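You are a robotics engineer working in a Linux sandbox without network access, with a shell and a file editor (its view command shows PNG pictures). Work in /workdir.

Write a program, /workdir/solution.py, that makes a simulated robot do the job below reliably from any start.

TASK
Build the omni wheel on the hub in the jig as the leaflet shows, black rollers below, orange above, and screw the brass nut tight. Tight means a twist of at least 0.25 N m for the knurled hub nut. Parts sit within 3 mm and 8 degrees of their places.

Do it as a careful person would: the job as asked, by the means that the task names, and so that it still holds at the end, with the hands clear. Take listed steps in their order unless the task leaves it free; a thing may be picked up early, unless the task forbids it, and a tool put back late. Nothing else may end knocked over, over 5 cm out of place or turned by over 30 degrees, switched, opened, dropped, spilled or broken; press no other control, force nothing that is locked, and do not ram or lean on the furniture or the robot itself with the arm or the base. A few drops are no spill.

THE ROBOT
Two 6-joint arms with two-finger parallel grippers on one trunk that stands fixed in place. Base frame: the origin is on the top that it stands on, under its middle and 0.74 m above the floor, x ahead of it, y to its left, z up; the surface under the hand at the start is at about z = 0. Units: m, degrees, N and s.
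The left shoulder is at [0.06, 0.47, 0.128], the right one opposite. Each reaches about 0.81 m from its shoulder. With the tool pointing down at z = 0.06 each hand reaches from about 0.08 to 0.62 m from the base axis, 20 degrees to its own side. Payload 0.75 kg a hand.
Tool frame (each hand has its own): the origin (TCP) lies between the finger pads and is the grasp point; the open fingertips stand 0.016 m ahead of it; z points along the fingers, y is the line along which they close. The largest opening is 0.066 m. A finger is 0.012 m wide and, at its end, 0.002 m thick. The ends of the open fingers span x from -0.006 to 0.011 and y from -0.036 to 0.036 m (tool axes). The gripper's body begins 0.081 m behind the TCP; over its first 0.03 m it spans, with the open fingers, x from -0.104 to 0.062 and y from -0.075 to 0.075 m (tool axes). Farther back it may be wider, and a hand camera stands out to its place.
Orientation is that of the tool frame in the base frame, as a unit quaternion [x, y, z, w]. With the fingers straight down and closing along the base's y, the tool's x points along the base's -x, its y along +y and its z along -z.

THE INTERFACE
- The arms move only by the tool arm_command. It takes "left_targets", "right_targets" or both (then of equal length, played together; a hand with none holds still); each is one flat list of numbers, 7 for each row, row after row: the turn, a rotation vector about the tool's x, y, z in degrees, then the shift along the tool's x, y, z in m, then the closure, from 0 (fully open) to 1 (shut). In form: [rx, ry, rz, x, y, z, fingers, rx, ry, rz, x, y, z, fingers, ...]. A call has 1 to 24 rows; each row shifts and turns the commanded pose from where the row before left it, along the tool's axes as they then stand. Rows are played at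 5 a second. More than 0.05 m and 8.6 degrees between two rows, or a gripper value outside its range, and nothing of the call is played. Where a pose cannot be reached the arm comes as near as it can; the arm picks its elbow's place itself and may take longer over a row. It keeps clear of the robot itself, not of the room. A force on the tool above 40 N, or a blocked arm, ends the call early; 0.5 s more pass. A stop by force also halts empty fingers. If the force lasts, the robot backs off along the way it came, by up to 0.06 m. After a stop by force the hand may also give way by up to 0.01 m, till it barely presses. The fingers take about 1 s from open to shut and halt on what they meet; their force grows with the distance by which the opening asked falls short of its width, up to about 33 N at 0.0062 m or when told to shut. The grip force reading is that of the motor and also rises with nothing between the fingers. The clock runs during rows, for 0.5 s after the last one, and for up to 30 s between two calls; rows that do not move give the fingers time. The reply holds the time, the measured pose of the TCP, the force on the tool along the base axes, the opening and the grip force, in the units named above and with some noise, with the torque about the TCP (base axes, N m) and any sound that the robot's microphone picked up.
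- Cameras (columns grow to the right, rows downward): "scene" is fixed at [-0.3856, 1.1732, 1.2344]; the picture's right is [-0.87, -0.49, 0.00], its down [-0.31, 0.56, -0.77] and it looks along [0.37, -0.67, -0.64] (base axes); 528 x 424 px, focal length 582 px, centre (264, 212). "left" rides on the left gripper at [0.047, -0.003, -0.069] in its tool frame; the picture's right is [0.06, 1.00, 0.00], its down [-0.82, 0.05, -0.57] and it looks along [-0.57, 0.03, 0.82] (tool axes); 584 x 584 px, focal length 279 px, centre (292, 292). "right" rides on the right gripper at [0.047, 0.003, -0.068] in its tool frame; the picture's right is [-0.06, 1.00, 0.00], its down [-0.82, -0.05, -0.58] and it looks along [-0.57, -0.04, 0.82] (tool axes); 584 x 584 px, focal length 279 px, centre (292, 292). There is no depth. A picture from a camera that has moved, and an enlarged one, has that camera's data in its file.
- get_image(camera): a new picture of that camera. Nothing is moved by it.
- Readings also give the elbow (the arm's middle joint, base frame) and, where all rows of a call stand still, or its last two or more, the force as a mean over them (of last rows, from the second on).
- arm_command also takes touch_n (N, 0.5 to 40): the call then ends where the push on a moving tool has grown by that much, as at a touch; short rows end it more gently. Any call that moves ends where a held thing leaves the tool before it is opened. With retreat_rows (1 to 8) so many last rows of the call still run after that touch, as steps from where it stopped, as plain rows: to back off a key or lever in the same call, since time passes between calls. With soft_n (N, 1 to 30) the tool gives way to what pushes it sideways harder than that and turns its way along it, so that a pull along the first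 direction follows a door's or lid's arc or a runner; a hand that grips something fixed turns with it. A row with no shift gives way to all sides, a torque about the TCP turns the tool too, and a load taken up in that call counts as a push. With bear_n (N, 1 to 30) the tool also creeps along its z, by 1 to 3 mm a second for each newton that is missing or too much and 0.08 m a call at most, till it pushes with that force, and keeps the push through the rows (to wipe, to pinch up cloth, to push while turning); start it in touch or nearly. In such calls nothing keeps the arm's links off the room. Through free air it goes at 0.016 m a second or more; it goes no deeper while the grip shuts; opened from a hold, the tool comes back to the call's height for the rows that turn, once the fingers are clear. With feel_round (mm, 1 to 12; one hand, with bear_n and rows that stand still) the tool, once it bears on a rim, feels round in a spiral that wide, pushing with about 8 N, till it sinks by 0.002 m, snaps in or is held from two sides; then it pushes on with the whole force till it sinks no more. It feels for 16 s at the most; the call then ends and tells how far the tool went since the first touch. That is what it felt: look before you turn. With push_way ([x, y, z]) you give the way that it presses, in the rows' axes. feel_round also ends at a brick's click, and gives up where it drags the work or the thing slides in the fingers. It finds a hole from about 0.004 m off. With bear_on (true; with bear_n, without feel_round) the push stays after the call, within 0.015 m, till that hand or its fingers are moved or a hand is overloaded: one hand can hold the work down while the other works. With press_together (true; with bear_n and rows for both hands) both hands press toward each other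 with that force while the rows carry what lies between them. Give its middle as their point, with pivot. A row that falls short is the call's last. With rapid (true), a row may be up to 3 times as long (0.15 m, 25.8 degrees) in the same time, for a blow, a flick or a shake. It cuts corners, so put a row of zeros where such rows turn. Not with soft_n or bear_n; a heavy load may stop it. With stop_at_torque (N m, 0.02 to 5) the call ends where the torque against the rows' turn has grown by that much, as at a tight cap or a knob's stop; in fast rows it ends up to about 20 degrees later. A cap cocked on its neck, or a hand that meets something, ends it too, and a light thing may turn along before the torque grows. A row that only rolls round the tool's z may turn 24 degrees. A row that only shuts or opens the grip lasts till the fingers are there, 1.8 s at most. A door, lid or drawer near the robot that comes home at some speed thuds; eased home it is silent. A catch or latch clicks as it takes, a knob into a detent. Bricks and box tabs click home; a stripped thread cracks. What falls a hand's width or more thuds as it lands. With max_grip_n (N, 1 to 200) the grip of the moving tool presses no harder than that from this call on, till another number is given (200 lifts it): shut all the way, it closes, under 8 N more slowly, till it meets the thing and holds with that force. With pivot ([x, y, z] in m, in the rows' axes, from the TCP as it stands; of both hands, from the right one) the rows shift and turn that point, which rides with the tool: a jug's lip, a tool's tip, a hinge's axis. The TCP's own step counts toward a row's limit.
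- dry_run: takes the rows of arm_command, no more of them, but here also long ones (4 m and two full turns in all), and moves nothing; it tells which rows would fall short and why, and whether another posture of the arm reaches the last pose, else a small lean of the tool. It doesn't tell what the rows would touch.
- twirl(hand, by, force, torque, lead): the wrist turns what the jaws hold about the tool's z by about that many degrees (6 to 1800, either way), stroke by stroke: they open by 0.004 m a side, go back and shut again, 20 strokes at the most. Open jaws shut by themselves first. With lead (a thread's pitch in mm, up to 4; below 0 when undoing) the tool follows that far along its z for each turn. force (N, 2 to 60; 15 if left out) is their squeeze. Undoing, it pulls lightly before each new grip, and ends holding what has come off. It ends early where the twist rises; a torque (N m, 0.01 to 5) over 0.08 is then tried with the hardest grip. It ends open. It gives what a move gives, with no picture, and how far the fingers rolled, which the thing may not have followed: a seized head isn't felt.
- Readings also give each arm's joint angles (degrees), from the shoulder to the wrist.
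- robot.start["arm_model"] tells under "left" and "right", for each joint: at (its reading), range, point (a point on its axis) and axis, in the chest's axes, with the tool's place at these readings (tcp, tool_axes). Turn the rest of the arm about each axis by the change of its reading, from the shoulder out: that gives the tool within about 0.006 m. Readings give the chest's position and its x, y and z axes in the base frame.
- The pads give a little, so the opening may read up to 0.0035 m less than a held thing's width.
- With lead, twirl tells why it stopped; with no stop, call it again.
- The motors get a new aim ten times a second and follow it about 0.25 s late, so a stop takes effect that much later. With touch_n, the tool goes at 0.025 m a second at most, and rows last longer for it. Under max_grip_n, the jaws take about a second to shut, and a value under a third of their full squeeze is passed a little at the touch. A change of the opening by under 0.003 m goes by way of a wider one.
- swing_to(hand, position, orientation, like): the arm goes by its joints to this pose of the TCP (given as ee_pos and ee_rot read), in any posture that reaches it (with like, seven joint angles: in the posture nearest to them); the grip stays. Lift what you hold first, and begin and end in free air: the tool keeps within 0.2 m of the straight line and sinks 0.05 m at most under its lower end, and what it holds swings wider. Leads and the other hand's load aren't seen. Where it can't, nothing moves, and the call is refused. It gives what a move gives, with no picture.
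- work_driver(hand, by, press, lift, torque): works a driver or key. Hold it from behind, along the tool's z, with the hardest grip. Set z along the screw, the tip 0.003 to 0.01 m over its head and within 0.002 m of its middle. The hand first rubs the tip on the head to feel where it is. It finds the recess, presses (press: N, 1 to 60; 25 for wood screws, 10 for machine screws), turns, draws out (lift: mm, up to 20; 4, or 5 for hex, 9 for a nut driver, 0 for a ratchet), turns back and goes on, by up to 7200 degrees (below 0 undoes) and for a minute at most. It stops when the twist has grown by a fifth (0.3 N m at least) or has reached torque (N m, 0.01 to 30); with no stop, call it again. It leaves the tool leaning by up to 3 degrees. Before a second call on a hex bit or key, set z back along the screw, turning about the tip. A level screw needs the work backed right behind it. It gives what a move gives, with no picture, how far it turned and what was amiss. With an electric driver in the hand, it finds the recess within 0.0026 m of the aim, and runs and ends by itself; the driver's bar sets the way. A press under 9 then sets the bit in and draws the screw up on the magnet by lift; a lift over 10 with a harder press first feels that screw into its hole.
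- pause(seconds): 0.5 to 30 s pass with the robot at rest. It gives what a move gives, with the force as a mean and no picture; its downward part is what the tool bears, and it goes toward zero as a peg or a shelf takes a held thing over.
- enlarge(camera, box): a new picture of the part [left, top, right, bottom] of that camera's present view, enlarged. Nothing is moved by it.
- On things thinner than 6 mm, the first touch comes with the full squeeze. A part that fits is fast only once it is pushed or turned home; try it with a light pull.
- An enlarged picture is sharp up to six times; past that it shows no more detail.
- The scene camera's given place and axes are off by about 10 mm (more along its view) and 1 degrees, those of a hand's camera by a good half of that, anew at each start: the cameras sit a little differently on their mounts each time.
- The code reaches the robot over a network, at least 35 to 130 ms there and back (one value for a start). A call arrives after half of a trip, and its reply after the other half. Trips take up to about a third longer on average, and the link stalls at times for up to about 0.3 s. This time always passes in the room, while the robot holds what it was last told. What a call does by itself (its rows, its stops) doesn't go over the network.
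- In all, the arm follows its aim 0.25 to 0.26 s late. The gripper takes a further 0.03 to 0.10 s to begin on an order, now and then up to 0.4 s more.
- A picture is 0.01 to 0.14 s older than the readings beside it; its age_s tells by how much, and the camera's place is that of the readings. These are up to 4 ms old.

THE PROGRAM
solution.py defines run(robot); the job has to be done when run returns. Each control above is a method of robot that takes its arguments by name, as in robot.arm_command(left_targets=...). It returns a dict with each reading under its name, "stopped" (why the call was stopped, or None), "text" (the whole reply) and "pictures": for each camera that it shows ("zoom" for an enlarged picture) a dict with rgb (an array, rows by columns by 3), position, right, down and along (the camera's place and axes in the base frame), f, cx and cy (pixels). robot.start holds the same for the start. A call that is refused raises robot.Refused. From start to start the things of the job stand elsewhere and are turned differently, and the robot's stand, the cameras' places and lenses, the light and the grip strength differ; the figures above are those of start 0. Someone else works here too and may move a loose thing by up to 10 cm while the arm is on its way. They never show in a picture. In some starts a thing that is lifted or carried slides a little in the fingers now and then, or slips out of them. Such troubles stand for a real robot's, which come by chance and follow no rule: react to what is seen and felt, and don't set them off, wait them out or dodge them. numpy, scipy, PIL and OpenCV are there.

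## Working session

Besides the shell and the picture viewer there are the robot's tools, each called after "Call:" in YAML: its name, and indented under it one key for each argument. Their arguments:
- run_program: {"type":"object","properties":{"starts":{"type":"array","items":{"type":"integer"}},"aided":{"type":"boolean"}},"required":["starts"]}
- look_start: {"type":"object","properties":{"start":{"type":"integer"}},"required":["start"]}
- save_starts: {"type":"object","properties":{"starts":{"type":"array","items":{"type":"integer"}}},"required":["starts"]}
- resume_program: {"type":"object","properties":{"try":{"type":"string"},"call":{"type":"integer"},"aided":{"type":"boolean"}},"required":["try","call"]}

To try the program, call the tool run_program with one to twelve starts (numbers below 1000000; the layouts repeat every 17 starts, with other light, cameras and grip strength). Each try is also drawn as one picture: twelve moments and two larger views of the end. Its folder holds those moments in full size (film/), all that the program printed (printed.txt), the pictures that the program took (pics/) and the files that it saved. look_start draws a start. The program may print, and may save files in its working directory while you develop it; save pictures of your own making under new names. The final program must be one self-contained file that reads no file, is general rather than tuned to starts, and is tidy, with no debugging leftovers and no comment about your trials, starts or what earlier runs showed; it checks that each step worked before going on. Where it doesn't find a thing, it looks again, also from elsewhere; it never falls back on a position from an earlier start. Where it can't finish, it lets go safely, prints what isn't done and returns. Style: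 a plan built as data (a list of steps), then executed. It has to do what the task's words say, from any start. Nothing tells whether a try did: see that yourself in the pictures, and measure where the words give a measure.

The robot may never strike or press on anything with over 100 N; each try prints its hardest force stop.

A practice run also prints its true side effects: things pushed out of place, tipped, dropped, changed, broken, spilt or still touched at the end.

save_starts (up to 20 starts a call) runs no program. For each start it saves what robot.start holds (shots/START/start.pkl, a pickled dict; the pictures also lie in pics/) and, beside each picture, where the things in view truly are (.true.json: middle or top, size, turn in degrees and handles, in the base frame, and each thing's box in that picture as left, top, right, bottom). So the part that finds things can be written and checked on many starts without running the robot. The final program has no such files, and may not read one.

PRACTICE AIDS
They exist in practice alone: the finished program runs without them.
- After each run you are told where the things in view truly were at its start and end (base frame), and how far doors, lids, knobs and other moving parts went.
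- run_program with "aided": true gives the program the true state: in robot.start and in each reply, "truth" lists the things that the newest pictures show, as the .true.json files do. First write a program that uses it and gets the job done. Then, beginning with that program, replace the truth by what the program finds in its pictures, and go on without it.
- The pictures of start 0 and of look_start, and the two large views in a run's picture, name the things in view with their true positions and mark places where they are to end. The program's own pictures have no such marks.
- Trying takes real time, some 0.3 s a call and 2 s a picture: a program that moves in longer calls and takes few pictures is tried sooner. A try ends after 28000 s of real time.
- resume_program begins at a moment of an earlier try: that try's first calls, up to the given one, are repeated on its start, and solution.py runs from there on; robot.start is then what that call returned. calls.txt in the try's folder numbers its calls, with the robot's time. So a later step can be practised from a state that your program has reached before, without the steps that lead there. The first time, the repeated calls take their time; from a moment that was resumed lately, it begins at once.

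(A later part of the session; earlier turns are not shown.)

```bash
cd /workdir; cat src/d_parts.py src/e_kin.py src/f_arm.py
```

```text
# ---------------------------------------------------------------- models of the parts

ROLLER_RADIUS, NUT_HEIGHT = 12.7 * MM, 14 * MM
SLOT_DEPTH = 5 * MM
FLANGE_TOP, HEX_TOP, STUD_TOP = 35 * MM, 89 * MM, 104.9 * MM
PAD = np.array([3.5, 0.0, 0.0]) * MM


def millimetres(values):
    return np.array(values, float) * MM


def plate_layer(first_pocket, slotted, low, high):
    outline = star(first_pocket, [(34, 11), (48, 19 if slotted else 20)], slotted)
    return Prism(outline, low * MM, high * MM, hexagon(13.3 * MM))


def roller_shape():
    """A barrel with a pin through it, along x."""
    along = np.linspace(-18, 18, 13)
    barrel = millimetres(np.column_stack([along, 12.7 - 2.45 * (along / 18) ** 2]))
    parts = [Lathe(barrel, barrel[[0, -1]])]
    parts += [Lathe(millimetres([(a, 1.9), (b, 1.9)]), millimetres([(end, 1.9)]))
              for a, b, end in ((18, 25, 25), (-25, -18, -25))]
    return Group([(part, spin(EY, 90)) for part in parts])


def jig_shape():
    """The jig with the hub in it; x is along its foot plate and square to two flats of the hub."""
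    foot = millimetres([(59.4, 34.6), (-59.4, 34.6), (-59.4, -34.6), (59.4, -34.6)])
    corners = hexagon(13.05 * MM)
    return Group([Prism(foot, 0.0, 5.6 * MM, step=3 * MM),
                  Lathe(millimetres([(5.6, 30), (30.5, 30)]), millimetres([(30.5, 30)])),
                  Lathe(millimetres([(30.5, 25.1), (34.6, 25.1)]), millimetres([(34.6, 25.1)])),
                  Prism(corners, FLANGE_TOP, 86.75 * MM, step=2 * MM),
                  Prism(hexagon(11 * MM), 86.75 * MM, HEX_TOP, step=2 * MM),
                  Wire([[(*c, FLANGE_TOP), (*c, 86.75 * MM)] for c in corners], 3 * MM),
                  Lathe(millimetres([(89, 9.93), (102.9, 9.93), (104.9, 7.95)]),
                        millimetres([(102.9, 9.93), (104.9, 7.95)]))])


def finger_edges(opening):
    """The outline of both fingertips as the hand's camera sees it, in the tool frame."""
    lines = millimetres([[(8.8, 1.4, 15.5), (14.3, 13.6, -12)], [(8.8, 0, 15.5), (8.8, 1.4, 15.5)],
                         [(8.8, 0, 15.5), (-1.2, 0, 15.5)], [(-1.2, 0, 15.5), (-17.6, 4.6, -30)]])
    lines += EY * opening / 2
    return Wire(np.vstack([lines, lines * (1, -1, 1)]), 0.8 * MM)


def finger_corners(opening):
    """Corner points of each finger, in the tool frame."""
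    one = millimetres([(8.8, 0, 15.5), (8.8, 1.4, 15.5), (-1.2, 0, 15.5), (14.3, 13.6, -12), (-17.6, 4.6, -30),
                       (-25, 8, -45), (21, 8, -45), (21, 25, -33), (-25, 25, -33), (21, 65, -55), (-25, 65, -55)])
    one += EY * opening / 2
    return one, one * (1, -1, 1)


SHAPES = {
    "jig": jig_shape(),
    "blue": Group([plate_layer(0, True, 0, 12)]),
    "white": Group([plate_layer(0, False, 0, 12), plate_layer(30, True, 12, 30)]),
    "green": Group([plate_layer(30, False, 0, 12)]),
    "black": roller_shape(),
    "orange": roller_shape(),
    "nut": Lathe(millimetres([(0, 20.7), (13, 20.7), (14, 20.1)]),
                 millimetres([(0, 20.7), (14, 20.1), (14, 10.4)]), bore=10.4 * MM),
}
SKINS = {kind: shape.skin() for kind, shape in SHAPES.items()}


# ---------------------------------------------------------------- the arms

class Chain:
    """Kinematics of one arm, from the model that the robot gives."""

    def __init__(self, model, chest):
        self.used = [k for k, (low, high) in enumerate(model["range"]) if high > low]
        self.zero = np.radians(np.array(model["at"])[self.used])
        self.limits = np.radians(np.array(model["range"])[self.used])
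        self.points = apply(chest, np.array(model["point"])[self.used])
        self.axes = unit(np.array(model["axis"])[self.used]) @ chest[:3, :3].T
        tool = Rotation.from_matrix(np.array(model["tool_axes"]).T).as_matrix()
        self.tool = chest @ pose(tool, model["tcp"])
        self.shoulder, elbow, wrist = self.points[[1, 2, 4]]
        self.span, self.hand = norm(elbow - self.shoulder) + norm(wrist - elbow), norm(self.tool[:3, 3] - wrist)

    def forward(self, q):
        """Tool pose, and each joint's point and axis."""
        rot, pos = np.eye(3), np.zeros(3)
        points, axes = np.empty((6, 3)), np.empty((6, 3))
        for k in range(6):
            points[k], axes[k] = rot @ self.points[k] + pos, rot @ self.axes[k]
            rot = rot @ cv2.Rodrigues(self.axes[k] * (q[k] - self.zero[k]))[0]
            pos = points[k] - rot @ self.points[k]
        return pose(rot, pos) @ self.tool, points, axes

    def jacobian(self, q):
        T, points, axes = self.forward(q)
        return T, np.vstack([np.cross(axes, T[:3, 3] - points).T, axes.T])

    def inverse(self, target, q):
        """Joint angles near `q` that give the pose, or None. Joint limits are not applied."""
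        q = np.array(q, float)
        for _ in range(40):
            T, jac = self.jacobian(q)
            miss = np.concatenate([target[:3, 3] - T[:3, 3], cv2.Rodrigues(target[:3, :3] @ T[:3, :3].T)[0][:, 0]])
            if norm(miss) < 1e-6:
                return q
            step = np.linalg.solve(jac.T @ jac + 1e-6 * np.eye(6), jac.T @ miss)
            q += step * min(1.0, 0.5 / np.abs(step).max())
            q[2] = max(q[2], 0.02)
        return None

    def slack(self, q):
        """Degrees from the nearest joint limit."""
        if q is None:
            return -90.0
        return float(np.degrees(np.minimum(q - self.limits[:, 0], self.limits[:, 1] - q).min()))


class Trouble(Exception):
    """A step did not work as planned."""


class Stopped(Trouble):
    """The robot ended a move early."""


FULL_OPENING = 66 * MM
DOWN = np.diag([-1.0, 1.0, -1.0])

# Degrees by which a joint's aim has to lead the joint while it turns forward (first row) or backward:
# a fixed part, and a part for each metre of lever that the hand's weight has about the joint.
LEAD_FIXED = np.array([[0.17, 0.26, -0.18, 0.15, 0.3, 0.25], [-0.17, 0.25, -0.85, -0.15, -0.25, -0.25]])
LEAD_BY_LEVER = np.array([[0, 1.1, 0, 0, 3.3, 0], [0, 4.4, 0, 0, 2.0, 0]])


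class Arm:
    """One arm. Poses are true poses of the tool: the readings, corrected by the calibration."""

    def __init__(self, robot, side):
        start = robot.start
        self.robot, self.side = robot, side
        self.sign = 1 if side == "left" else -1
        self.chain = Chain(start["arm_model"][side], pose(np.array(start["chest axes"]).T, start["chest position"]))
        self.offsets, self.base = np.zeros(6), np.zeros(3)
        self.take(start)
        self.lens = Picture(start["pictures"][side])
        self.stated_mount = inv(self.read) @ self.lens.stated
        self.mount = self.stated_mount.copy()
        self.clockwise = np.sign(self.chain.axes[5] @ self.chain.tool[:3, 2])
        self.closure = 0.0
        self.aim = self.q.copy()
        self.parked = self.solve(self.outward(5 * self.sign, 0.22, 0.24))

    def take(self, reply):
        """Keep the readings of a reply."""
        side = self.side
        self.read = pose(Rotation.from_quat(reply[side + "_ee_rot"]).as_matrix(), reply[side + "_ee_pos"])
        listed = np.radians(np.array(reply[side + "_joint angles"])[self.chain.used])
        solved = self.chain.inverse(self.read, listed)
        self.q = listed if solved is None else solved
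        self.opening, self.torque = float(reply[side + "_opening"]), np.array(reply[side + "_torque"])
        self.reply = reply

    def at(self, q):
        return shift(*self.base) @ self.chain.forward(q + self.offsets)[0]

    @property
    def tool(self):
        return self.at(self.q)

    def facing(self, point):
        """Heading from the shoulder to a point."""
        return heading(np.asarray(point)[:2] - self.chain.shoulder[:2])

    def distance(self, point):
        return norm(np.asarray(point)[:2] - self.chain.shoulder[:2])

    def outward(self, azimuth, radius, z, lean=0.0, roll=0.0):
        """A pose given about the shoulder, with the fingers leaning outward."""
        around = turn(EZ, azimuth)
        place = around @ [radius, 0, z] + self.chain.shoulder * (1, 1, 0)
        return pose(around @ turn(EY, -lean) @ turn(EZ, roll) @ DOWN, place)

    def solve(self, T, near=None):
        """Joint readings that put the tool at a pose, or None."""
        if near is None:
            azimuth = self.facing(T[:3, 3])
            roll = heading(-T[:3, 0]) - azimuth
            near = np.radians([-self.sign * azimuth, 10, 80, 0, 80, self.sign * wrap(roll)])
        q = self.chain.inverse(shift(*-self.base) @ T, near + self.offsets)
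        return None if q is None else q - self.offsets

    def leads(self, q):
        return np.radians(LEAD_FIXED + LEAD_BY_LEVER * self.chain.jacobian(q)[1][2])

    def resting(self, q):
        """The aim under which the joints stay at `q` with their friction unloaded."""
        return q + self.leads(q).mean(0)

    def swing(self, q):
        """Go to joint angles through free air; afterwards the commanded pose is known exactly."""
        forward, backward = self.leads(q)
        share = np.clip(0.5 + np.degrees(q - self.q), 0, 1)
        aim = q + share * forward + (1 - share) * backward
        T = self.chain.forward(aim)[0]
        like = np.zeros(7)
        like[self.chain.used] = np.degrees(aim)
        try:
            self.take(self.robot.swing_to(hand=self.side, position=T[:3, 3].tolist(), like=like.tolist(),
                                          orientation=Rotation.from_matrix(T[:3, :3]).as_quat().tolist()))
            self.aim = aim
            self.check_stop()
        except self.robot.Refused:
            self.play([aim])
        if np.abs(self.q - q).max() > np.radians(5):
            raise Trouble("the %s arm did not get to its pose" % self.side)

    def check_stop(self):
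        if self.reply["stopped"]:
            self.aim = self.q.copy()
            raise Stopped("the %s arm was stopped: %s" % (self.side, self.reply["stopped"]))

    def play(self, aims, **options):
        """Send joint aims as rows."""
        rows, last = [], self.chain.forward(self.aim)[0]
        for aim in aims:
            step = untwist(inv(last) @ self.chain.forward(aim)[0])
            count = int(max(norm(step[:3]) / 0.04, np.degrees(norm(step[3:])) / 7.5)) + 1
            for part in np.arange(1, count + 1) / count:
                T = self.chain.forward(self.aim + part * (aim - self.aim))[0]
                step = untwist(inv(last) @ T)
                rows.append([*np.degrees(step[3:]), *step[:3], self.closure])
                last = T
            self.aim = np.array(aim)
        for chunk in np.array_split(np.array(rows), (len(rows) + 23) // 24):
            self.take(self.robot.arm_command(**{self.side + "_targets": chunk.ravel().tolist()}, **options))
            self.check_stop()

    def follow(self, path, extra=0.0):
        """Run along joint angles, each aim set ahead by the joint's friction, and come to rest at the end."""
        mark, way, aims = self.q.copy(), np.zeros(6), []
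        for q, ahead in zip(path, path[1:] + path[-1:]):
            moving = np.abs(ahead - mark) > np.radians(0.04)
            way = np.where(moving, np.sign(ahead - mark), way)
            mark = np.where(moving, q, mark)
            forward, backward = self.leads(q)
            aims.append(mark + (forward + backward) / 2 + way * ((forward - backward) / 2 + extra))
        self.play(aims + aims[-1:] + [aims[-1] - way * (0.75 * (forward - backward) / 2 + extra)])

    def move(self, *poses, step=6 * MM):
        """Go through poses along straight lines."""
        path, q, start = [], self.q, self.tool
        for T in poses:
            whole = untwist(inv(start) @ T)
            count = int(max(norm(whole[:3]) / step, np.degrees(norm(whole[3:])) / 4)) + 1
            for part in np.arange(1, count + 1) / count:
                q = self.solve(start @ twist(part * whole), q)
                if self.chain.slack(q) < 1:
                    raise Trouble("the %s arm cannot reach the pose" % self.side)
                path.append(q)
            start = T
        self.follow(path)

    def roll(self, degrees, sink=0.0, **options):
        """Turn the hand about its fingers, clockwise as the wrist sees it, while it sinks."""
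        change = self.solve(shift(z=-sink) @ self.tool, self.q) - self.q
        change[5] = self.clockwise * np.radians(degrees)
        self.play([self.aim + change], **options)

    def back_off(self, distance):
        """Draw the fingers back, and make the commanded pose known again."""
        if distance:
            self.move(self.tool @ shift(z=-distance), step=10 * MM)
        self.swing(self.q)

    def grip(self, opening):
        closure = float(np.clip(1 - opening / FULL_OPENING, 0, 1))
        if abs(closure - self.closure) > 0.01:
            self.closure = closure
            self.play([self.aim] * 2)
```

```bash
cd /workdir; cat src/g_sight.py src/h_world.py
```

```text
# ---------------------------------------------------------------- finding things

CELL = 3 * MM
TABLE_X, TABLE_Y = np.arange(-0.12, 0.75, CELL), np.arange(-0.75, 0.87, CELL)
TABLE = np.stack(np.meshgrid(TABLE_X, TABLE_Y, indexing="ij"), -1)
ROLLERS, PLATES = ("black", "orange"), ("blue", "white", "green")


@dataclass
class Looks:
    """How to find one kind of thing: where its colour shows, how big it is, and which turns to try."""
    height: float
    radius: float
    fill: float
    rest: float
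    period: float
    turns: int
    score: float


LOOKS = {
    "jig": Looks(10 * MM, 40 * MM, 0.45, 0.0, 180, 18, 0.55),
    "blue": Looks(10 * MM, 70 * MM, 0.3, 0.0, 60, 8, 0.55),
    "white": Looks(20 * MM, 70 * MM, 0.35, 0.0, 60, 8, 0.5),
    "green": Looks(10 * MM, 70 * MM, 0.3, 0.0, 60, 8, 0.55),
    "black": Looks(15 * MM, 12 * MM, 0.4, ROLLER_RADIUS, 180, 10, 0.55),
    "orange": Looks(15 * MM, 12 * MM, 0.4, ROLLER_RADIUS, 180, 10, 0.55),
    "nut": Looks(10 * MM, 20 * MM, 0.15, 0.0, 360, 1, 0.55),
}


def table_colour(samples):
    """The table's colour among log colours: the coolest large patch that is neither dark nor vivid."""
    light, warm, green = samples.mean(1), samples[:, 0] - samples[:, 2], samples @ (-0.5, 1, -0.5)
    dull = (light > np.percentile(light, 80) - 0.7) & (warm > -0.6) & (green < 0.2)
    if dull.sum() > 20:
        samples = samples[dull & (np.abs(warm - np.percentile(warm[dull], 15, method="nearest")) < 0.09)]
    return np.median(samples, 0)


class View(Picture):
    """A picture from a hand's camera, with the fingers masked out."""

    def __init__(self, data, arm):
        super().__init__(data)
        self.arm, self.q, self.opening = arm, arm.q, arm.opening
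        self._colours = None

    def mask_fingers(self):
        mask = np.zeros(self.blind.shape, np.uint8)
        for corners in finger_corners(self.opening):
            hull = cv2.convexHull(np.int32(self.pixels(apply(inv(self.arm.mount), corners))))
            cv2.fillConvexPoly(mask, hull, 1)
            cv2.polylines(mask, [hull], True, 1, int(2 * (2 + 0.006 * self.f)))
        self.blind = mask > 0
        return self

    @property
    def camera(self):
        return self.arm.at(self.q) @ self.arm.mount

    def local(self, T):
        return inv(self.camera) @ T

    def from_above(self, image, height):
        """An image laid on the table's grid at a height, and which cells the picture shows from near by."""
        back, eye = inv(self.camera), self.camera[:3, 3]
        lens = np.array([[self.f, 0, self.centre[0]], [0, self.f, self.centre[1]], [0, 0, 1]])
        plane = np.column_stack([back[:3, 1] * CELL, back[:3, 0] * CELL, apply(back, (*TABLE[0, 0], height))])
        laid, shown = (cv2.warpPerspective(layer.astype(np.float32), lens @ plane, TABLE.shape[1::-1],
                                           flags=cv2.INTER_LINEAR | cv2.WARP_INVERSE_MAP) for layer in (image, ~self.blind))
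        x, y, z = TABLE_X[:, None] - eye[0], TABLE_Y[None] - eye[1], height - eye[2]
        ahead = x * back[2, 0] + y * back[2, 1] + z * back[2, 2]
        return laid, (shown > 0.99) & (ahead > 0.03) & (x * x + y * y + z * z < 0.5 ** 2)

    def colours(self):
        """Masks of each kind's colour, judged against the colour of the table."""
        if self._colours is None:
            log = np.log(cv2.GaussianBlur(self.rgb.astype(np.float32), (0, 0), 1.0) + 8)
            laid, shown = self.from_above(log, 0.0)
            samples = laid[shown & (TABLE[..., 0] > 0.08) & (TABLE[..., 0] < 0.5) & (np.abs(TABLE[..., 1]) < 0.6)]
            samples = samples if len(samples) > 200 else log[~self.blind]
            r, g, b = np.moveaxis(log - table_colour(samples), 2, 0)
            light, warm, green = (r + g + b) / 3, r - b, g - (r + b) / 2
            plain = (warm < 0.5) & (np.abs(green) < 0.12)
            self._colours = {
                "table": (np.abs(warm) < 0.09) & (np.abs(green) < 0.05) & (light > -0.8),
                "wood": (warm > 0.5) & (r - g < 0.55) & (light > -0.6),
                "paper": plain & (warm > 0.08) & (light > -0.25),
                "jig": plain & ((warm > 0.1) | (light < -0.7)),
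                "blue": (warm < -0.25) & (green < 0.15),
                "white": plain & ((warm > 0.08) | (light > 0.3)) & (light > -0.7),
                "green": (green > 0.25) & (warm < 0.3),
                "black": plain & (warm > -0.05) & (light < -0.45),
                "orange": (warm > 0.7) & (r - g > 0.55),
                "nut": (warm > 0.4) & (r - g < 0.55) & (green > 0.06),
            }
        return self._colours


def patch_sum(image, radius):
    size = 2 * int(round(0.88 * radius / CELL)) + 1
    return cv2.boxFilter(image.astype(np.float32), -1, (size, size), normalize=False)


def colour_spots(view, kind, floor=0.0):
    """Places on the table where a patch of the kind's colour and size shows, the likeliest first."""
    looks = LOOKS[kind]
    colour, shown = view.from_above(view.colours()[kind], floor + looks.height)
    radii = looks.radius + millimetres([0, 14, 26])
    (inner, near, far), areas = ([patch_sum(layer, r) for r in radii] for layer in (colour * shown, shown))
    match = inner / max(areas[0].max(), 1) - (far - near) / np.maximum(areas[2] - areas[1], 1)
    spots = []
    while match.max() > looks.fill and len(spots) < (12 if kind in ROLLERS else 3):
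        row, col = np.unravel_index(match.argmax(), match.shape)
        spots.append(TABLE[row, col])
        cv2.circle(match, (int(col), int(row)), int(1.6 * looks.radius / CELL), 0, -1)
    return spots


def lying_spread(kind, T):
    """How far a part that lies on the table may be from its expected pose T in the camera's frame."""
    height = 4 if norm(T[:3, 3]) < 0.2 else 1
    return spread(8, 8, height, 0.1, 12, 15) if kind in ROLLERS else spread(8, 8, height, 1.5, 1.5, 8)


def has_colour(view, kind, T):
    """Whether a roller that was fitted at T is of its kind's colour. Other parts are told by their shapes."""
    if kind not in ROLLERS:
        return True
    pixels = view.pixels(apply(T, SKINS[kind] * 0.55))
    pixels = pixels[view.shows(pixels)]
    return len(pixels) > 0 and view.read(view.colours()[kind].astype(np.float32), pixels[None]).mean() > 0.5


def fit_at(view, kind, spot, rough=False, floor=0.0):
    """Fit a thing of a kind that lies near a spot on the table. `rough`: the arm isn't calibrated yet."""
    looks, shape = LOOKS[kind], SHAPES[kind]
    guesses = []
    for scale in (0.92, 1.0, 1.08) if rough else (1.0,):
        for yaw in np.arange(looks.turns) * looks.period / looks.turns:
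            T = view.local(pose(turn(EZ, yaw), (*spot, floor + looks.rest)))
            guesses.append(slide(view, shape, pose(T[:3, :3], scale * T[:3, 3]), max(10 * MM, 0.5 * looks.radius)))
    guesses.sort(key=lambda guess: -guess.score)
    sigma = spread(20, 20, 20, 4, 4, 10) if rough else lying_spread(kind, guesses[0].T)
    fits = [refine(view, shape, guess.T, sigma, 3 * MM) for guess in guesses[:3 if looks.turns > 1 else 1]]
    return refine(view, shape, max(fits, key=lambda fit: fit.score).T, sigma, 1.5 * MM)


def fit_again(view, shape, T, sigma, reach, covers=()):
    """Fit a shape that is expected at T in the camera's frame, give or take `reach`."""
    guesses = T, slide(view, shape, T, reach, covers).T
    fits = [refine(view, shape, guess, sigma, 2 * MM, covers, T) for guess in guesses]
    return refine(view, shape, max(fits, key=lambda fit: fit.score).T, sigma, 1 * MM, covers, T)


def in_view(view, kind, T, covers=()):
    """The share of a thing's edges that lies in the picture and clear of the fingers and the covers."""
    points = SHAPES[kind].edges(inv(T)[:3, 3])[0]
    seen = apply(T, points[::len(points) // 60 + 1])
    shown = view.shows(view.pixels(seen)) & (seen[:, 2] > 0.02)
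    for cover, place in covers:
        shown &= ~cover.hides(apply(inv(place), seen), inv(place)[:3, 3])
    return float(shown.mean())


def detect(view, kind, rough=False):
    """The best fit of a plate or the jig in a view, or None."""
    fits = [fit_at(view, kind, spot, rough) for spot in colour_spots(view, kind)[:2]]
    fits = [fit for fit in fits if fit.score > LOOKS[kind].score and in_view(view, kind, fit.T) > 0.6]
    return max(fits, key=lambda fit: fit.score, default=None)


# ---------------------------------------------------------------- calibration

def fit_fingers(view, opening):
    """The tool's pose in the camera's frame, from the fingertips."""
    shape, prior, sigma = finger_edges(opening), inv(view.arm.stated_mount), spread(10, 10, 10, 0.7, 0.7, 0.7)
    guesses = [slide(view, shape, pose(prior[:3, :3], scale * prior[:3, 3]), 20 * MM)
               for scale in np.arange(0.72, 1.3, 0.035)]
    guesses.sort(key=lambda guess: -guess.score)
    fits = [refine(view, shape, guess.T, sigma, 2 * MM, prior=prior) for guess in guesses[:4]]
    return refine(view, shape, max(fits, key=lambda fit: fit.score).T, sigma, 1 * MM, prior=prior)


def sight(views, kinds, rough=False):
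    """All (view, kind, fit) sightings of some kinds."""
    sightings = [(view, kind, detect(view, kind, rough)) for view in views for kind in kinds]
    return [sighting for sighting in sightings if sighting[2]]


def turned_like(sighting, jig):
    """A sighting of the jig, given a half turn if that makes it agree with a pose of the jig."""
    view, kind, fit = sighting
    if (view.camera @ fit.T)[:3, 0] @ jig[:3, 0] < 0:
        flip = np.diag([-1, -1, 1, -1, -1, 1])
        fit = Fit(fit.T @ spin(EZ, 180), fit.score, fit.count, flip @ fit.info @ flip)
    return view, kind, fit


def upright(T, z=0.0):
    """A pose set level, at a height."""
    return pose(turn(EZ, heading(T[:3, 0])), (T[0, 3], T[1, 3], z))


def calibrate(arms, sightings, jig):
    """Joint offsets and camera mounts of the arms, and the jig's pose, from (view, kind, fit) sightings.

    The fingers are fixed to the tool, the jig stands still, and plates lie flat on the table.
    """
    floors = [spread(0.2, 0.2, 0.5, 0.4, 0.4, 0.4) if kind == "fingers" else spread(0.3, 0.3, 0.5, 0.1, 0.1, 0.1) for _, kind, _ in sightings]
    parts = [[2, 3, 4] if kind in PLATES else list(range(6)) for _, kind, _ in sightings]
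    weights = [np.linalg.cholesky(np.linalg.inv((np.linalg.inv(fit.info + np.eye(6)) + np.diag(floor**2))[np.ix_(part, part)])).T
               for (_, _, fit), part, floor in zip(sightings, parts, floors)]
    scales = np.concatenate([np.radians(np.full(6, 1.2)), spread(8, 8, 8, 0.6, 0.6, 0.6), millimetres([1, 1, 1])])

    def settle(values):
        for arm, own in zip(arms, values[3:].reshape(len(arms), -1) * scales):
            arm.offsets, arm.mount, arm.base = own[:6], arm.stated_mount @ twist(own[6:12]), own[12:]
        return jig @ pose(turn(EZ, values[2]), (values[0] * 0.01, values[1] * 0.01, 0))

    def misses(values):
        hub, out = settle(values), [values[3:]]
        for (view, kind, fit), part, weight in zip(sightings, parts, weights):
            seen = (view.arm.mount if kind == "fingers" else view.camera) @ fit.T
            expected = np.eye(4) if kind == "fingers" else hub if kind == "jig" else upright(seen)
            out.append(weight @ untwist(inv(seen) @ expected)[part])
        return np.concatenate(out)

    values = np.zeros(3 + len(scales) * len(arms))
    for loss, scale in (("soft_l1", 3.0), ("cauchy", 2.5)):
        values = least_squares(misses, values, loss=loss, f_scale=scale, max_nfev=40).x
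    return settle(values)


# ---------------------------------------------------------------- what stands on the table

LOOSE_KINDS = (*PLATES, *ROLLERS, "nut")
BOARD_TOP, JIG_FOOT_TOP = 8.3 * MM, 5.6 * MM
LEAFLET_SLOPE, LEAFLET_HEIGHT = 2.1, 0.27


@dataclass(eq=False)
class Thing:
    kind: str
    T: np.ndarray
    score: float = 1.0
    seen_from: float = 1.0
    failures: list = field(default_factory=list)

    @property
    def place(self):
        return self.T[:3, 3]


def cell_of(point):
    return tuple(int(np.clip(round((v - axis[0]) / CELL), 0, len(axis) - 1)) for v, axis in zip(point, (TABLE_X, TABLE_Y)))


def above_table(kind, T):
    return shift(z=max(0.0, LOOKS[kind].rest - 1 * MM - T[2, 3])) @ T


def large_patches(mask, area):
    """The convex hulls of a mask's large patches."""
    mask = cv2.morphologyEx(mask.astype(np.uint8), cv2.MORPH_OPEN, np.ones((3, 3), np.uint8))
    hulls = np.zeros_like(mask)
    for outline in cv2.findContours(mask, cv2.RETR_EXTERNAL, cv2.CHAIN_APPROX_SIMPLE)[0]:
        if cv2.contourArea(outline) * CELL ** 2 > area:
            cv2.fillConvexPoly(hulls, cv2.convexHull(outline), 1)
    return hulls > 0


def column(centre, profile):
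    return Lathe(millimetres(profile), []).skin()[::3] + (centre[0], centre[1], 0.0)


def cylinder_gap(points, radius, low, high):
    return np.maximum(np.hypot(points[:, 0], points[:, 1]) - radius, np.maximum(low - points[:, 2], points[:, 2] - high))


class World:
    """The loose parts, the parts that are built in (the jig first), and everything else that is in the way."""

    def __init__(self, jig, views, arms):
        self.loose, self.built = [], [Thing("jig", jig)]
        self.map_table(views, arms)
        for view in views:
            self.note(view)

    @property
    def hub(self):
        return self.built[0].T

    def map_table(self, views, arms):
        """Where the table is, and points on the boards, the leaflets, the post and the arms' feet."""
        names = ("table", "wood", "paper")
        votes, seen = np.zeros((*TABLE.shape[:2], len(names))), np.zeros(TABLE.shape[:2])
        for view in views:
            laid, shown = view.from_above(np.dstack([view.colours()[name] for name in names]), 0.0)
            votes += laid * shown[..., None]
            seen += shown
        table, wood, paper = np.moveaxis(votes, 2, 0) / np.maximum(seen, 1)
        self.ground = cv2.morphologyEx(np.uint8(table > 0.3), cv2.MORPH_CLOSE, np.ones((55, 55), np.uint8)) > 0
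        self.board = large_patches(wood > 0.5, 0.004)
        self.board_points = lifted(TABLE[::2, ::2][self.board[::2, ::2]], BOARD_TOP)

        outside = (TABLE[..., 0] > self.hub[0, 3] + 0.12) | (TABLE[..., 1] > 0.56)
        leaflets = np.maximum.accumulate(large_patches(outside & (table < 0.15) & (paper > 0.4), 0.003), axis=0)
        height = np.minimum(np.cumsum(leaflets, axis=0) * CELL * LEAFLET_SLOPE, LEAFLET_HEIGHT)
        rim = leaflets & (cv2.erode(np.uint8(leaflets), np.ones((3, 3), np.uint8)) == 0)
        points = [np.dstack([TABLE, height])[::2, ::4][leaflets[::2, ::4]]]
        points += [lifted(TABLE[rim & (height > z)][::3], z) for z in np.arange(0, LEAFLET_HEIGHT, 0.015)]
        points.append(column((0, 0), [(0, 55), (60, 55), (80, 35), (450, 35)]))
        points += [column(arm.chain.shoulder, [(0, 104), (20, 104), (22, 66), (80, 66), (85, 56), (170, 56)]) for arm in arms]
        self.fixed = np.vstack(points)

        self.barred = leaflets | (np.abs(TABLE[..., 1]) > 0.68)
        for centre, radius in [((0, 0), 0.06)] + [(arm.chain.shoulder[:2], 0.1) for arm in arms]:
            self.barred |= np.linalg.norm(TABLE - centre, axis=2) < radius

    def floor(self, spot):
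        """The height of what lies flat on the table at a spot."""
        if (np.abs(apply(inv(self.hub), (*spot[:2], 0))[:2]) < (0.06, 0.035)).all():
            return JIG_FOOT_TOP
        return BOARD_TOP if self.board[cell_of(spot)] else 0.0

    def obstacles(self, near=None, without=None, extra=()):
        """Points that the hand must keep off, and points on boards and loose rollers, which it may brush."""
        hard, soft = [self.fixed], [self.board_points]
        for thing in [*self.loose, *self.built, *extra]:
            if thing is not without:
                (soft if thing.kind in ROLLERS and thing in self.loose else hard).append(apply(thing.T, SKINS[thing.kind]))
        sets = np.vstack(hard), np.vstack(soft)
        if near is None:
            return sets
        return [points[np.linalg.norm(points[:, :2] - near[:2], axis=1) < 0.09 + np.minimum(1.5 * points[:, 2], 0.15)]
                for points in sets]

    def of_kind(self, kind):
        return [thing for thing in self.loose if thing.kind == kind]

    def missing(self, kind):
        """How many parts of a kind are neither built in nor known to lie anywhere."""
        return (6 if kind in ROLLERS else 1) - sum(thing.kind == kind for thing in self.loose + self.built)

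    def on_wheel(self, place):
        return norm(place[:2] - self.hub[:2, 3]) < RIM + 5 * MM

    def reluctance(self, thing, arm, grip):
        """The cost of a choice: sure sightings and untried grips come first, and above all what lies on the wheel."""
        failed = sum(15 if one is arm and tried is grip else 3 for one, tried in thing.failures)
        return failed + 30 * max(0, 0.75 - thing.score) - 40 * self.on_wheel(thing.place)

    def top_plate(self):
        return [thing for thing in self.built if thing.kind in ("jig", *PLATES)][-1]

    def covers(self, view, without=None):
        return [(SHAPES[thing.kind], view.local(thing.T)) for thing in self.built if thing is not without]

    def note(self, view):
        """Bring the loose parts up to date from a wide view."""
        eye, covers = view.camera[:3, 3], self.covers(view)
        for thing in list(self.loose):
            T, distance = view.local(thing.T), norm(thing.place - eye)
            enough = 0.45 if thing.kind in PLATES else 0.7
            if distance < max(thing.seen_from, 0.22) and in_view(view, thing.kind, T, covers) > enough:
                fit = fit_again(view, SHAPES[thing.kind], T, lying_spread(thing.kind, T), 10 * MM, covers)
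                if fit.score > LOOKS[thing.kind].score and has_colour(view, thing.kind, fit.T):
                    thing.T, thing.score, thing.seen_from = above_table(thing.kind, view.camera @ fit.T), fit.score, distance
                else:
                    self.loose.remove(thing)
        plate = self.top_plate()
        deck = plate.place[2] + SKINS[plate.kind][:, 2].max()
        for kind in LOOSE_KINDS:
            if self.missing(kind) > 0 or any(thing.score < 0.7 for thing in self.of_kind(kind)):
                for spot in colour_spots(view, kind):
                    self.consider(view, kind, spot, self.floor(spot), covers)
            if self.missing(kind) > 0 and plate.kind in PLATES and kind not in PLATES:
                for spot in filter(self.on_wheel, colour_spots(view, kind, deck - 6 * MM)):
                    self.consider(view, kind, spot, deck - 6 * MM, covers[:1])

    def consider(self, view, kind, spot, floor, covers):
        """Add what shows at a spot to the loose parts, if it is new and fits well."""
        eye, looks = view.camera[:3, 3], LOOKS[kind]

        def known(place, apart):
            return any(norm(np.cross(unit(place - eye), thing.place - eye)) < apart
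                       for thing in self.loose + self.built if thing.kind == kind)

        if self.barred[cell_of(spot)] or known(np.array([*spot, floor + looks.height]), looks.radius + 4 * MM):
            return
        if in_view(view, kind, view.local(shift(*spot, floor + looks.rest)), covers) < 0.6:
            return
        fit = fit_at(view, kind, spot, floor=floor)
        T = above_table(kind, view.camera @ fit.T)
        on_plate = any(norm(thing.place[:2] - T[:2, 3]) < RIM for thing in self.loose if thing.kind in PLATES)
        if fit.score < looks.score + (0.25 if on_plate else 0.1) or known(T[:3, 3], 1.4 * looks.radius):
            return
        if in_view(view, kind, fit.T, covers) > 0.6 and has_colour(view, kind, fit.T):
            self.loose.append(Thing(kind, T, fit.score, norm(T[:3, 3] - eye)))


# ---------------------------------------------------------------- room for the hand

HAND_BOXES = millimetres([[(-117, -81, -230), (75, 81, -73)], [(22, -28, -110), (75, 28, -55)]])
FINGER = millimetres([(-78, -30, 30, 40), (-55, -26, 25, 28), (-45, -25, 23, 26), (-33, -19, 21, 25),
                      (-12, -11.1, 14.3, 13.6), (15.5, -1.2, 8.8, 1.4)])


def hand_gap(T, opening, points):
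    """How far the hand stays from the points and from the table."""
    local = apply(inv(T), points)
    x, side, z = local[:, 0], np.abs(local[:, 1]) - opening / 2, local[:, 2]
    low, high, thick = (np.interp(z, FINGER[:, 0], FINGER[:, k]) for k in (1, 2, 3))
    gaps = [np.maximum.reduce([low - x, x - high, -side, side - thick, z - FINGER[-1, 0], FINGER[0, 0] - z])]
    gaps += [np.maximum(low - local, local - high).max(1) for low, high in HAND_BOXES]
    tips = apply(T, [(x, y * (opening / 2 + FINGER[-1, 3]), FINGER[-1, 0]) for x in FINGER[-1, 1:3] for y in (1, -1)])
    return float(min(np.min(gaps, initial=1.0), tips[:, 2].min()))


def load_gap(kind, T, points):
    """How far a part at T stays from the table and from the points."""
    skin = SKINS[kind]
    if kind in ROLLERS:
        gaps = cylinder_gap(apply(inv(T @ spin(EY, 90)), points), ROLLER_RADIUS, skin[:, 0].min(), skin[:, 0].max())
    else:
        local = apply(inv(T), points)
        gaps = cylinder_gap(local, np.hypot(skin[:, 0], skin[:, 1]).max(), 0.0, skin[:, 2].max())
    return float(min(np.min(gaps, initial=1.0), apply(T, skin)[:, 2].min()))
```

```bash
cd /workdir; cat src/i_plan.py src/k_plan.py; cat dev.py
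```

```text
# ---------------------------------------------------------------- choosing arm, grip and route

HOVER, LIFT = 50 * MM, 45 * MM


@dataclass
class Handling:
    """How to hold one kind of part. `grips` are tool poses in its frame; `twins` are turns that leave it the same.

    Both come with costs.
    """
    width: float
    grips: list
    twins: list


def grip_at(point, pitch, pad):
    """The tool pose that has the pads' point `pad` (x, z) on `point`, pitched about the line of closing."""
    return shift(*millimetres(point)) @ spin(EY, pitch) @ pose(DOWN) @ shift(-pad[0] * MM, 0, -pad[1] * MM)


def plate_handling(spoke, height):
    grips = [(0.5 * abs(pitch - 8), spin(EZ, spoke) @ grip_at((43, 0, height), pitch, (3.2, 11)))
             for pitch in (8, 13, 3, 18)]
    return Handling(15 * MM, grips, [(0, spin(EZ, 60 * k)) for k in range(6)])


ROLLER_HANDLING = Handling(
    2 * ROLLER_RADIUS,
    [(0.4 * abs(pitch), grip_at((0, 0, 0), pitch, (3.5, 9))) for pitch in (0, 8, -8, 16, -16, 24, -24)],
    [(0.6 * abs(lean), spin(EZ, flip) @ spin(EX, lean)) for lean in (0, 6, -6, 12, -12, 18, -18) for flip in (0, 180)])

HANDLING = {
    "blue": plate_handling(30, 7.5),
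    "white": plate_handling(0, 21),
    "green": plate_handling(0, 7.5),
    "black": ROLLER_HANDLING,
    "orange": ROLLER_HANDLING,
    "nut": Handling(41.4 * MM,
                    [(abs(pitch), grip_at((0, 0, 7.5), pitch, (0, 11))) for pitch in (0, 10, -10, 20, -20)],
                    [(0, spin(EZ, 20 * k)) for k in range(18)]),
}


def headroom(kind, seat):
    """The height over its seat to which a part is carried."""
    return 32 * MM if kind in ROLLERS else STUD_TOP + 24 * MM - seat[2, 3]


@dataclass
class Stance:
    """How an arm holds a part at some place: its pose, turned to suit, the tool's, and the way clear above."""
    cost: float
    part: np.ndarray
    tool: np.ndarray
    opening: float
    rise: float


@dataclass
class Job:
    """One part to be carried by one arm, to its seat or else to a better place on the table.

    `grip` is the tool's pose in the part's frame as planned, `held` as measured.
    """
    cost: float
    thing: Thing
    arm: Arm
    grip: np.ndarray
    take: Stance
    put: Stance
    to_seat: bool = True
    held: np.ndarray = None


def strain(arm, poses):
    """The cost of the arm's postures at these tool poses; infinite where it cannot take one."""
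    q, cost = None, 0.0
    for T in poses:
        wrist = apply(T, (0, 0, -arm.chain.hand)) - arm.chain.shoulder
        q = arm.solve(T, q) if norm(wrist) < arm.chain.span else None
        if arm.chain.slack(q) < 4 or q[2] < np.radians(18):
            return np.inf
        cost = max(cost, 0.4 * (40 - np.degrees(q[2])), 0.5 * (18 - arm.chain.slack(q)), 0.03 * abs(np.degrees(q[5])))
    return cost


def stance(arm, kind, T, grip, obstacles, rise, spares, bound=np.inf):
    """The cheapest stance under `bound` for a part at T, with room to open by one of `spares` and back off."""
    handling, (hard, soft), best = HANDLING[kind], obstacles, None
    for cost, twin in handling.twins:
        tool = T @ twin @ grip
        if cost >= bound or tool[2, 2] > -0.82:
            continue
        ends = [tool @ shift(z=-HOVER), shift(z=rise) @ tool]
        cost += strain(arm, [tool, *ends])
        for narrowness, spare in enumerate(spares):
            if cost + 3 * narrowness < bound:
                opening, way = handling.width + 2 * spare, [tool @ shift(z=-back) for back in millimetres([0, 6, 20])]
                gap, brush = (min(hand_gap(at, opening, points) for at in way) / MM for points in (hard, soft))
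                gap = min(gap, *(hand_gap(at, opening, hard) / MM - 5 for at in ends))
                total = cost + 3 * narrowness + 3 * max(0, 3 - gap) + 3 * max(0, 2 - brush)
                if gap > 0.3 and total < bound:
                    best, bound = Stance(total, T @ twin, tool, opening, rise), total
    return best


def taking(world, arm, thing, grip, bound=np.inf, extra=()):
    """A stance for lifting a loose part. A nut on the stud is never lifted: the hub stands loose in the jig."""
    hard, soft = world.obstacles(thing.place, thing, extra)
    on_hub = norm(thing.place[:2] - world.hub[:2, 3]) < 10 * MM
    if on_hub and thing.kind == "nut":
        return None
    if not on_hub and min(load_gap(thing.kind, shift(z=z) @ thing.T, hard) for z in (LIFT / 2, LIFT)) < -1 * MM:
        return None
    rise = max(LIFT, headroom(thing.kind, thing.T)) if on_hub else LIFT
    return stance(arm, thing.kind, thing.T, grip, (hard, soft), rise, millimetres([6, 3.5]), bound)


def seating(world, arm, kind, seat, grip, extra=()):
    obstacles = world.obstacles(seat[:3, 3], None, extra)
    return stance(arm, kind, seat, grip, obstacles, headroom(kind, seat), millimetres([3]))


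def seat_options(world, arms, kind, seat, extra=()):
    """Each arm and grip with which a part can be seated: (cost, arm, grip, stance), the cheapest first."""
    grips = HANDLING[kind].grips[:1 if kind == "nut" else None]
    options = [(cost, arm, grip, seating(world, arm, kind, seat, grip, extra)) for arm in arms for cost, grip in grips]
    return sorted([(cost + put.cost, arm, grip, put) for cost, arm, grip, put in options if put], key=lambda o: o[0])


def direct_job(world, things, options, bound=np.inf, extra=()):
    """The cheapest job under `bound` that carries one of the things straight to its seat."""
    best = None
    for cost, arm, grip, put in options:
        for thing in things:
            before = cost + world.reluctance(thing, arm, grip)
            take = before < bound and taking(world, arm, thing, grip, bound - before, extra)
            if take:
                bound = before + take.cost
                best = Job(bound, thing, arm, grip, take, put)
    return best


def free_spots(world, thing):
    """Places on the bare table with room round them for a thing, well away from the wheel."""
    radius = LOOKS[thing.kind].radius
    blocked = ~world.ground | world.barred | world.board
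    blocked |= np.linalg.norm(TABLE - world.hub[:2, 3], axis=2) < RIM + 35 * MM
    for points in world.obstacles(without=thing):
        cells = np.rint((points[:, :2] - TABLE[0, 0]) / CELL).astype(int)
        blocked[tuple(np.clip(cells, 0, np.array(blocked.shape) - 1).T)] = True
    room = cv2.distanceTransform(np.uint8(~blocked), cv2.DIST_L2, 5) * CELL
    needed = radius + (15 * MM if thing.kind in PLATES else 30 * MM)
    return TABLE[::6, ::6][room[::6, ::6] > needed]


def relay_job(world, arms, things, options, extra=()):
    """A job that lays one of the things where it can be taken well for one of the seat options."""
    best = None
    for thing in things:
        kind, spots = thing.kind, free_spots(world, thing)
        takes = [(cost, arm, grip, taking(world, arm, thing, grip)) for arm in arms for cost, grip in HANDLING[kind].grips]
        takes = [(cost + take.cost + world.reluctance(thing, arm, grip), arm, grip, take)
                 for cost, arm, grip, take in takes if take]
        for cost, arm, grip, take in sorted(takes, key=lambda option: option[0])[:4]:
            if best and cost + options[0][0] >= best.cost - 3:
                break
            stretch = [max(abs(one.distance(spot) - 0.4) for one in (arm, options[0][1])) + 0.1 * norm(spot - thing.place[:2])
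                       for spot in spots]
            for spot in spots[np.argsort(stretch)[:12:3]]:
                for yaw in (0, 45, 90, 135) if kind in ROLLERS else (0, 30) if kind in PLATES else (0,):
                    laid = Thing(kind, pose(turn(EZ, arm.facing(spot) + yaw), (*spot, LOOKS[kind].rest)))
                    bound = best.cost - cost if best else np.inf
                    put = stance(arm, kind, laid.T, grip, world.obstacles(laid.place, thing), LIFT, millimetres([5]),
                                 bound - options[0][0])
                    onward = put and direct_job(world, [laid], options, bound - put.cost, extra)
                    if onward:
                        best = Job(cost + put.cost + onward.cost, thing, arm, grip, take, put, False)
    return best


def best_job(world, arms, things, options):
    """A job for one of the things: straight to the seat, unless a relay is much easier."""
    direct = direct_job(world, things, options)
    relay = None if direct and direct.cost < 35 else relay_job(world, arms, things, options)
    return relay if relay and (not direct or relay.cost + 10 < direct.cost) else direct


def raised(arm, q, height):
    """Joint angles with the tool lifted to a height, clear of the arm's foot and drawn in as far as that needs."""
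    T = arm.at(q)
    outward = unit((T[:3, 3] - arm.chain.shoulder) * (1, 1, 0))
    for out in max(0.0, 0.26 - arm.distance(T[:3, 3])) - np.arange(0, 0.2, 0.01):
        found = arm.solve(shift(*(out * outward + max(0, height - T[2, 3]) * EZ)) @ T, q)
        if arm.chain.slack(found) > 3 and found[2] > np.radians(18):
            return found
    return q


def route(world, arm, goal, opening, load=None):
    """Joint angles to swing through to the goal, clear of everything. `load`: kind and grip of a held part."""
    points = np.vstack(world.obstacles())

    def gap(q):
        T = arm.at(q)
        near = points[(np.linalg.norm(points - T[:3, 3], axis=1) < 0.3) & (points[:, 2] > T[2, 3] - 0.1)]
        return min(hand_gap(T, opening, near), load_gap(load[0], T @ inv(load[1]), near) if load else 1.0)

    def shortfall(a, b, bound):
        """By how much a swing comes nearer to things than it should, if that is under `bound`."""
        count = int(np.degrees(np.abs(b - a) * (1, 1, 1, 0.5, 0.5, 0.2)).max() / 1.5) + 2
        first, last, worst = gap(a), gap(b), 0.0
        for k in range(1, count):
            wanted = min(20 * MM, first - 0.3 * abs(first) + 0.3 * MM * k, last - 0.3 * abs(last) + 0.3 * MM * (count - k))
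            worst = max(worst, (wanted - gap(a + (b - a) * k / count)) / max(wanted, 5 * MM))
            if worst >= bound:
                break
        return worst

    best, bound = None, 0.6
    for height in (0.0, 0.1, 0.14, 0.18, 0.22):
        start, end = raised(arm, arm.q, height), raised(arm, goal, height)
        for stops in [[goal]] * (height == 0) + [[start, goal], [end, goal], [start, end, goal]]:
            stops = [q for q, last in zip(stops, [arm.q] + stops) if np.abs(q - last).max() > 0.003] or [goal]
            worst = max(shortfall(a, b, bound) for a, b in zip([arm.q] + stops, stops))
            if worst == 0:
                return stops
            if worst < bound:
                best, bound = stops, worst
    if best is None:
        raise Trouble("there is no clear way for the %s arm" % arm.side)
    return best


# ---------------------------------------------------------------- the plan

def pockets(first, plate_top):
    """The six rollers' seats in a slotted plate."""
    place = shift(SLOT_MID, 0, plate_top - SLOT_DEPTH + 1.9 * MM) @ spin(EZ, 90)
    return [spin(EZ, first + 60 * k) @ place for k in range(6)]


# The layers in the leaflet's order, each with its parts' seats in the jig's frame.
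LAYERS = [("blue", [shift(z=FLANGE_TOP)]),
          ("black", pockets(0, FLANGE_TOP + 12 * MM)),
          ("white", [shift(z=FLANGE_TOP + 12 * MM)]),
          ("orange", pockets(30, FLANGE_TOP + 42 * MM)),
          ("green", [shift(z=FLANGE_TOP + 42 * MM)]),
          ("nut", [shift(z=FLANGE_TOP + 54 * MM)])]


def make_plan():
    """The steps: what each is called, and the builder's method that does it, with its arguments."""
    clearing, building, wheel = [], [], []
    for kind, seats in LAYERS:
        name = kind + (" roller" if kind in ROLLERS else " plate" if kind in PLATES else "")
        if wheel:
            before = wheel + [(kind, seat) for seat in seats[:-1]]
            clearing.append(("clear any %s from beside the hub" % name, Builder.make_room, (kind, seats[-1], before)))
        building += [("put in the %s (%d of %d)" % (name, k + 1, len(seats)), Builder.install, (kind, seat))
                     for k, seat in enumerate(seats)]
        if kind in ROLLERS:
            building.append(("check the %ss" % name, Builder.check_rollers, (kind,)))
        wheel += [(kind, seat) for seat in seats]
    return [("look over the table", Builder.survey, ()), *clearing, *building,
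            ("screw the nut tight", Builder.tighten, (wheel[-1][1],))]


def run(robot):
    builder, plan = Builder(robot), make_plan()
    try:
        while plan:
            _, method, arguments = plan[0]
            method(builder, *arguments)
            plan.pop(0)
        print("The wheel is built and the nut is tight.")
    except (Trouble, robot.Refused) as trouble:
        print("Stopped, because %s. Not done: %s." % (trouble, "; ".join(step[0] for step in plan)))
    try:
        builder.stand_clear()
    except (Trouble, robot.Refused) as trouble:
        print("The arms are not parked, because %s." % trouble)

import pickle,time,zlib,base64
LOG=[]
import builtins
TRACE=open('trace.txt','w') if __import__('os').getcwd()!='/workdir' else None
def print(*a):
    builtins.print(*a,file=TRACE); TRACE and TRACE.flush()
    if str(a[0]).startswith(('Mishap','Stopped','The ','real')): builtins.print(*a)
_fa=fit_again
def fit_again(view,shape,T,sigma,reach,covers=()):
    f=_fa(view,shape,T,sigma,reach,covers)
    name=lambda s:[k for k,v in SHAPES.items() if v is s][0]
    LOG.append((getattr(view,'no',-1),name(shape),T,f.T,f.score,f.count,[(name(c),t) for c,t in covers]))
    return f
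_view=Builder.view; VIEWS=[]
def view(self,arm,around=None):
    v=_view(self,arm,around); v.no=len(VIEWS); VIEWS.append((arm.side,arm.opening,arm.mount.copy(),v.camera)); return v
Builder.view=view
def dump(): pickle.dump((LOG,VIEWS),open('log.pkl','wb'))
np.set_printoptions(precision=1,suppress=True,linewidth=200)
def start_key(robot): return 'k%d'%(int(np.abs(np.array(robot.start['pictures']['scene']['position'])*(1e4,1e7,1e10)).sum())%10**9)
def save_state(b,name):
    d={k:v for k,v in vars(b.world).items() if k not in('loose','built')}
    open(name,'wb').write(zlib.compress(pickle.dumps((d,[vars(t) for t in b.world.loose],[vars(t) for t in b.world.built],[(a.offsets,a.mount,a.base) for a in b.arms]))))
def load_state(b,text):
    d,loose,built,cal=pickle.loads(zlib.decompress(base64.b64decode(text)))
    b.world=w=World.__new__(World); vars(w).update(d); w.loose=[Thing(**{**t,'failures':[]}) for t in loose]; w.built=[Thing(**t) for t in built]
    for a,c in zip(b.arms,cal): a.offsets,a.mount,a.base=c
_survey=Builder.survey
def survey(self):
    key=start_key(self.robot); t=time.time()
    if key in STATES:
        load_state(self,STATES[key])
        for a in self.arms: a.swing(a.parked)
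    else:
        _survey(self); save_state(self,key+'.state')
    w=self.world; print('survey %.0fs'%(time.time()-t),w.hub[:3,3]*1000,[len(w.of_kind(k)) for k in LOOSE_KINDS],*[a.base*1000 for a in self.arms])
Builder.survey=survey
T0=time.time(); MOVES=[]
_measure=Builder.measure
def measure(self,job,pressed=False):
    seat,off=_measure(self,job,pressed); a=job.arm; l=off
    if job.thing.kind in ROLLERS: x=seat[:3,0]; l=(off@x,off@np.cross(EZ,x),off[2])
    print('    %s v%d (%.1f %.1f %.1f) %.1fdeg s%.2f/%.2f Fz%.0f'%('P' if pressed else 'm',len(VIEWS)-1,*np.array(l)/MM,angle_of(inv(seat)@a.tool@inv(job.held)),LOG[-2][4],LOG[-1][4],a.reply[a.side+'_contact_force'][2]),untwist(inv(job.grip)@job.held)*(1e3,1e3,1e3,57,57,57))
    return seat,off
Builder.measure=measure
_judge=Builder.judge
def judge(self,view,thing):
    n=len(LOG); T,ok=_judge(self,view,thing)
    print('   judge v%d'%view.no,thing.kind,None if T is None else untwist(inv(thing.T)@T)*(1e3,1e3,1e3,57,57,57),*['%.2f'%l[4] for l in LOG[n:]],'OK' if ok else 'NOT-IN'); return T,ok
Builder.judge=judge
_sn=Builder.see_nut
def see_nut(self,arm,seat):
    s,h=_sn(self,arm,seat); print('   nut v%d h%.1f s%.2f/%.2f'%(len(VIEWS)-1,h/MM,LOG[-2][4],LOG[-1][4])); return s,h
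Builder.see_nut=see_nut
_roll=Arm.roll
def roll(self,*a,**k):
    try: _roll(self,*a,**k)
    finally: print('     roll',a[0],'q6 %.0f T %.2f'%(np.degrees(self.q[5]),self.torque[2]),self.reply[self.side+'_contact_force'],self.opening)
Arm.roll=roll
_search=Builder.search
def search(self,kind,*a):
    n=len(VIEWS); _search(self,kind,*a)
    if len(VIEWS)>n: print('  search',kind,'v%d-%d'%(n,len(VIEWS)-1),'missing',self.world.missing(kind))
Builder.search=search
_co=Builder.carry_out
def carry_out(self,job):
    lean=lambda T:np.degrees(np.arccos(-T[2,2]))
    print('%s %s %s cost %.0f from'%('SEAT' if job.to_seat else 'RELAY',job.thing.kind,job.arm.side,job.cost),job.thing.place/MM,'lean %.0f/%.0f v%d call %d t%.0f'%(lean(job.take.tool),lean(job.put.tool),len(VIEWS),CALLS[0],time.time()-T0))
    return _co(self,job)
Builder.carry_out=carry_out
_move=Arm.move
def move(self,*poses,**k):
    start=self.tool; _move(self,*poses,**k); MOVES.append((self.side,start,poses[-1],self.tool,self.q.copy(),self.closure,self.opening))
Arm.move=move
CALLS=[0]; KNOWN={'stopped','taken','text','pictures','time_s'}
class Counting:
    def __init__(s,r): s.r=r; s.start=r.start; s.Refused=r.Refused
    def __getattr__(s,n):
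        f=getattr(s.r,n)
        def g(**k):
            CALLS[0]+=1
            try: r=f(**k)
            except s.Refused as e: print('  REFUSED',n,e,k.get('like')); raise
            extra=[x for x in r if x not in KNOWN and not x.startswith(('left_','right_','chest')) and 'times;' not in x]
            if extra: print('  HEARD call',CALLS[0],[(x,r[x]) for x in extra])
            return r
        return g
def dump(): pickle.dump((LOG,VIEWS),open('log.pkl','wb')); pickle.dump(MOVES,open('moves.pkl','wb'))
_run=run
def run(robot):
    try: _run(Counting(robot))
    finally: dump(); print('real %.0f s'%(time.time()-T0))
```

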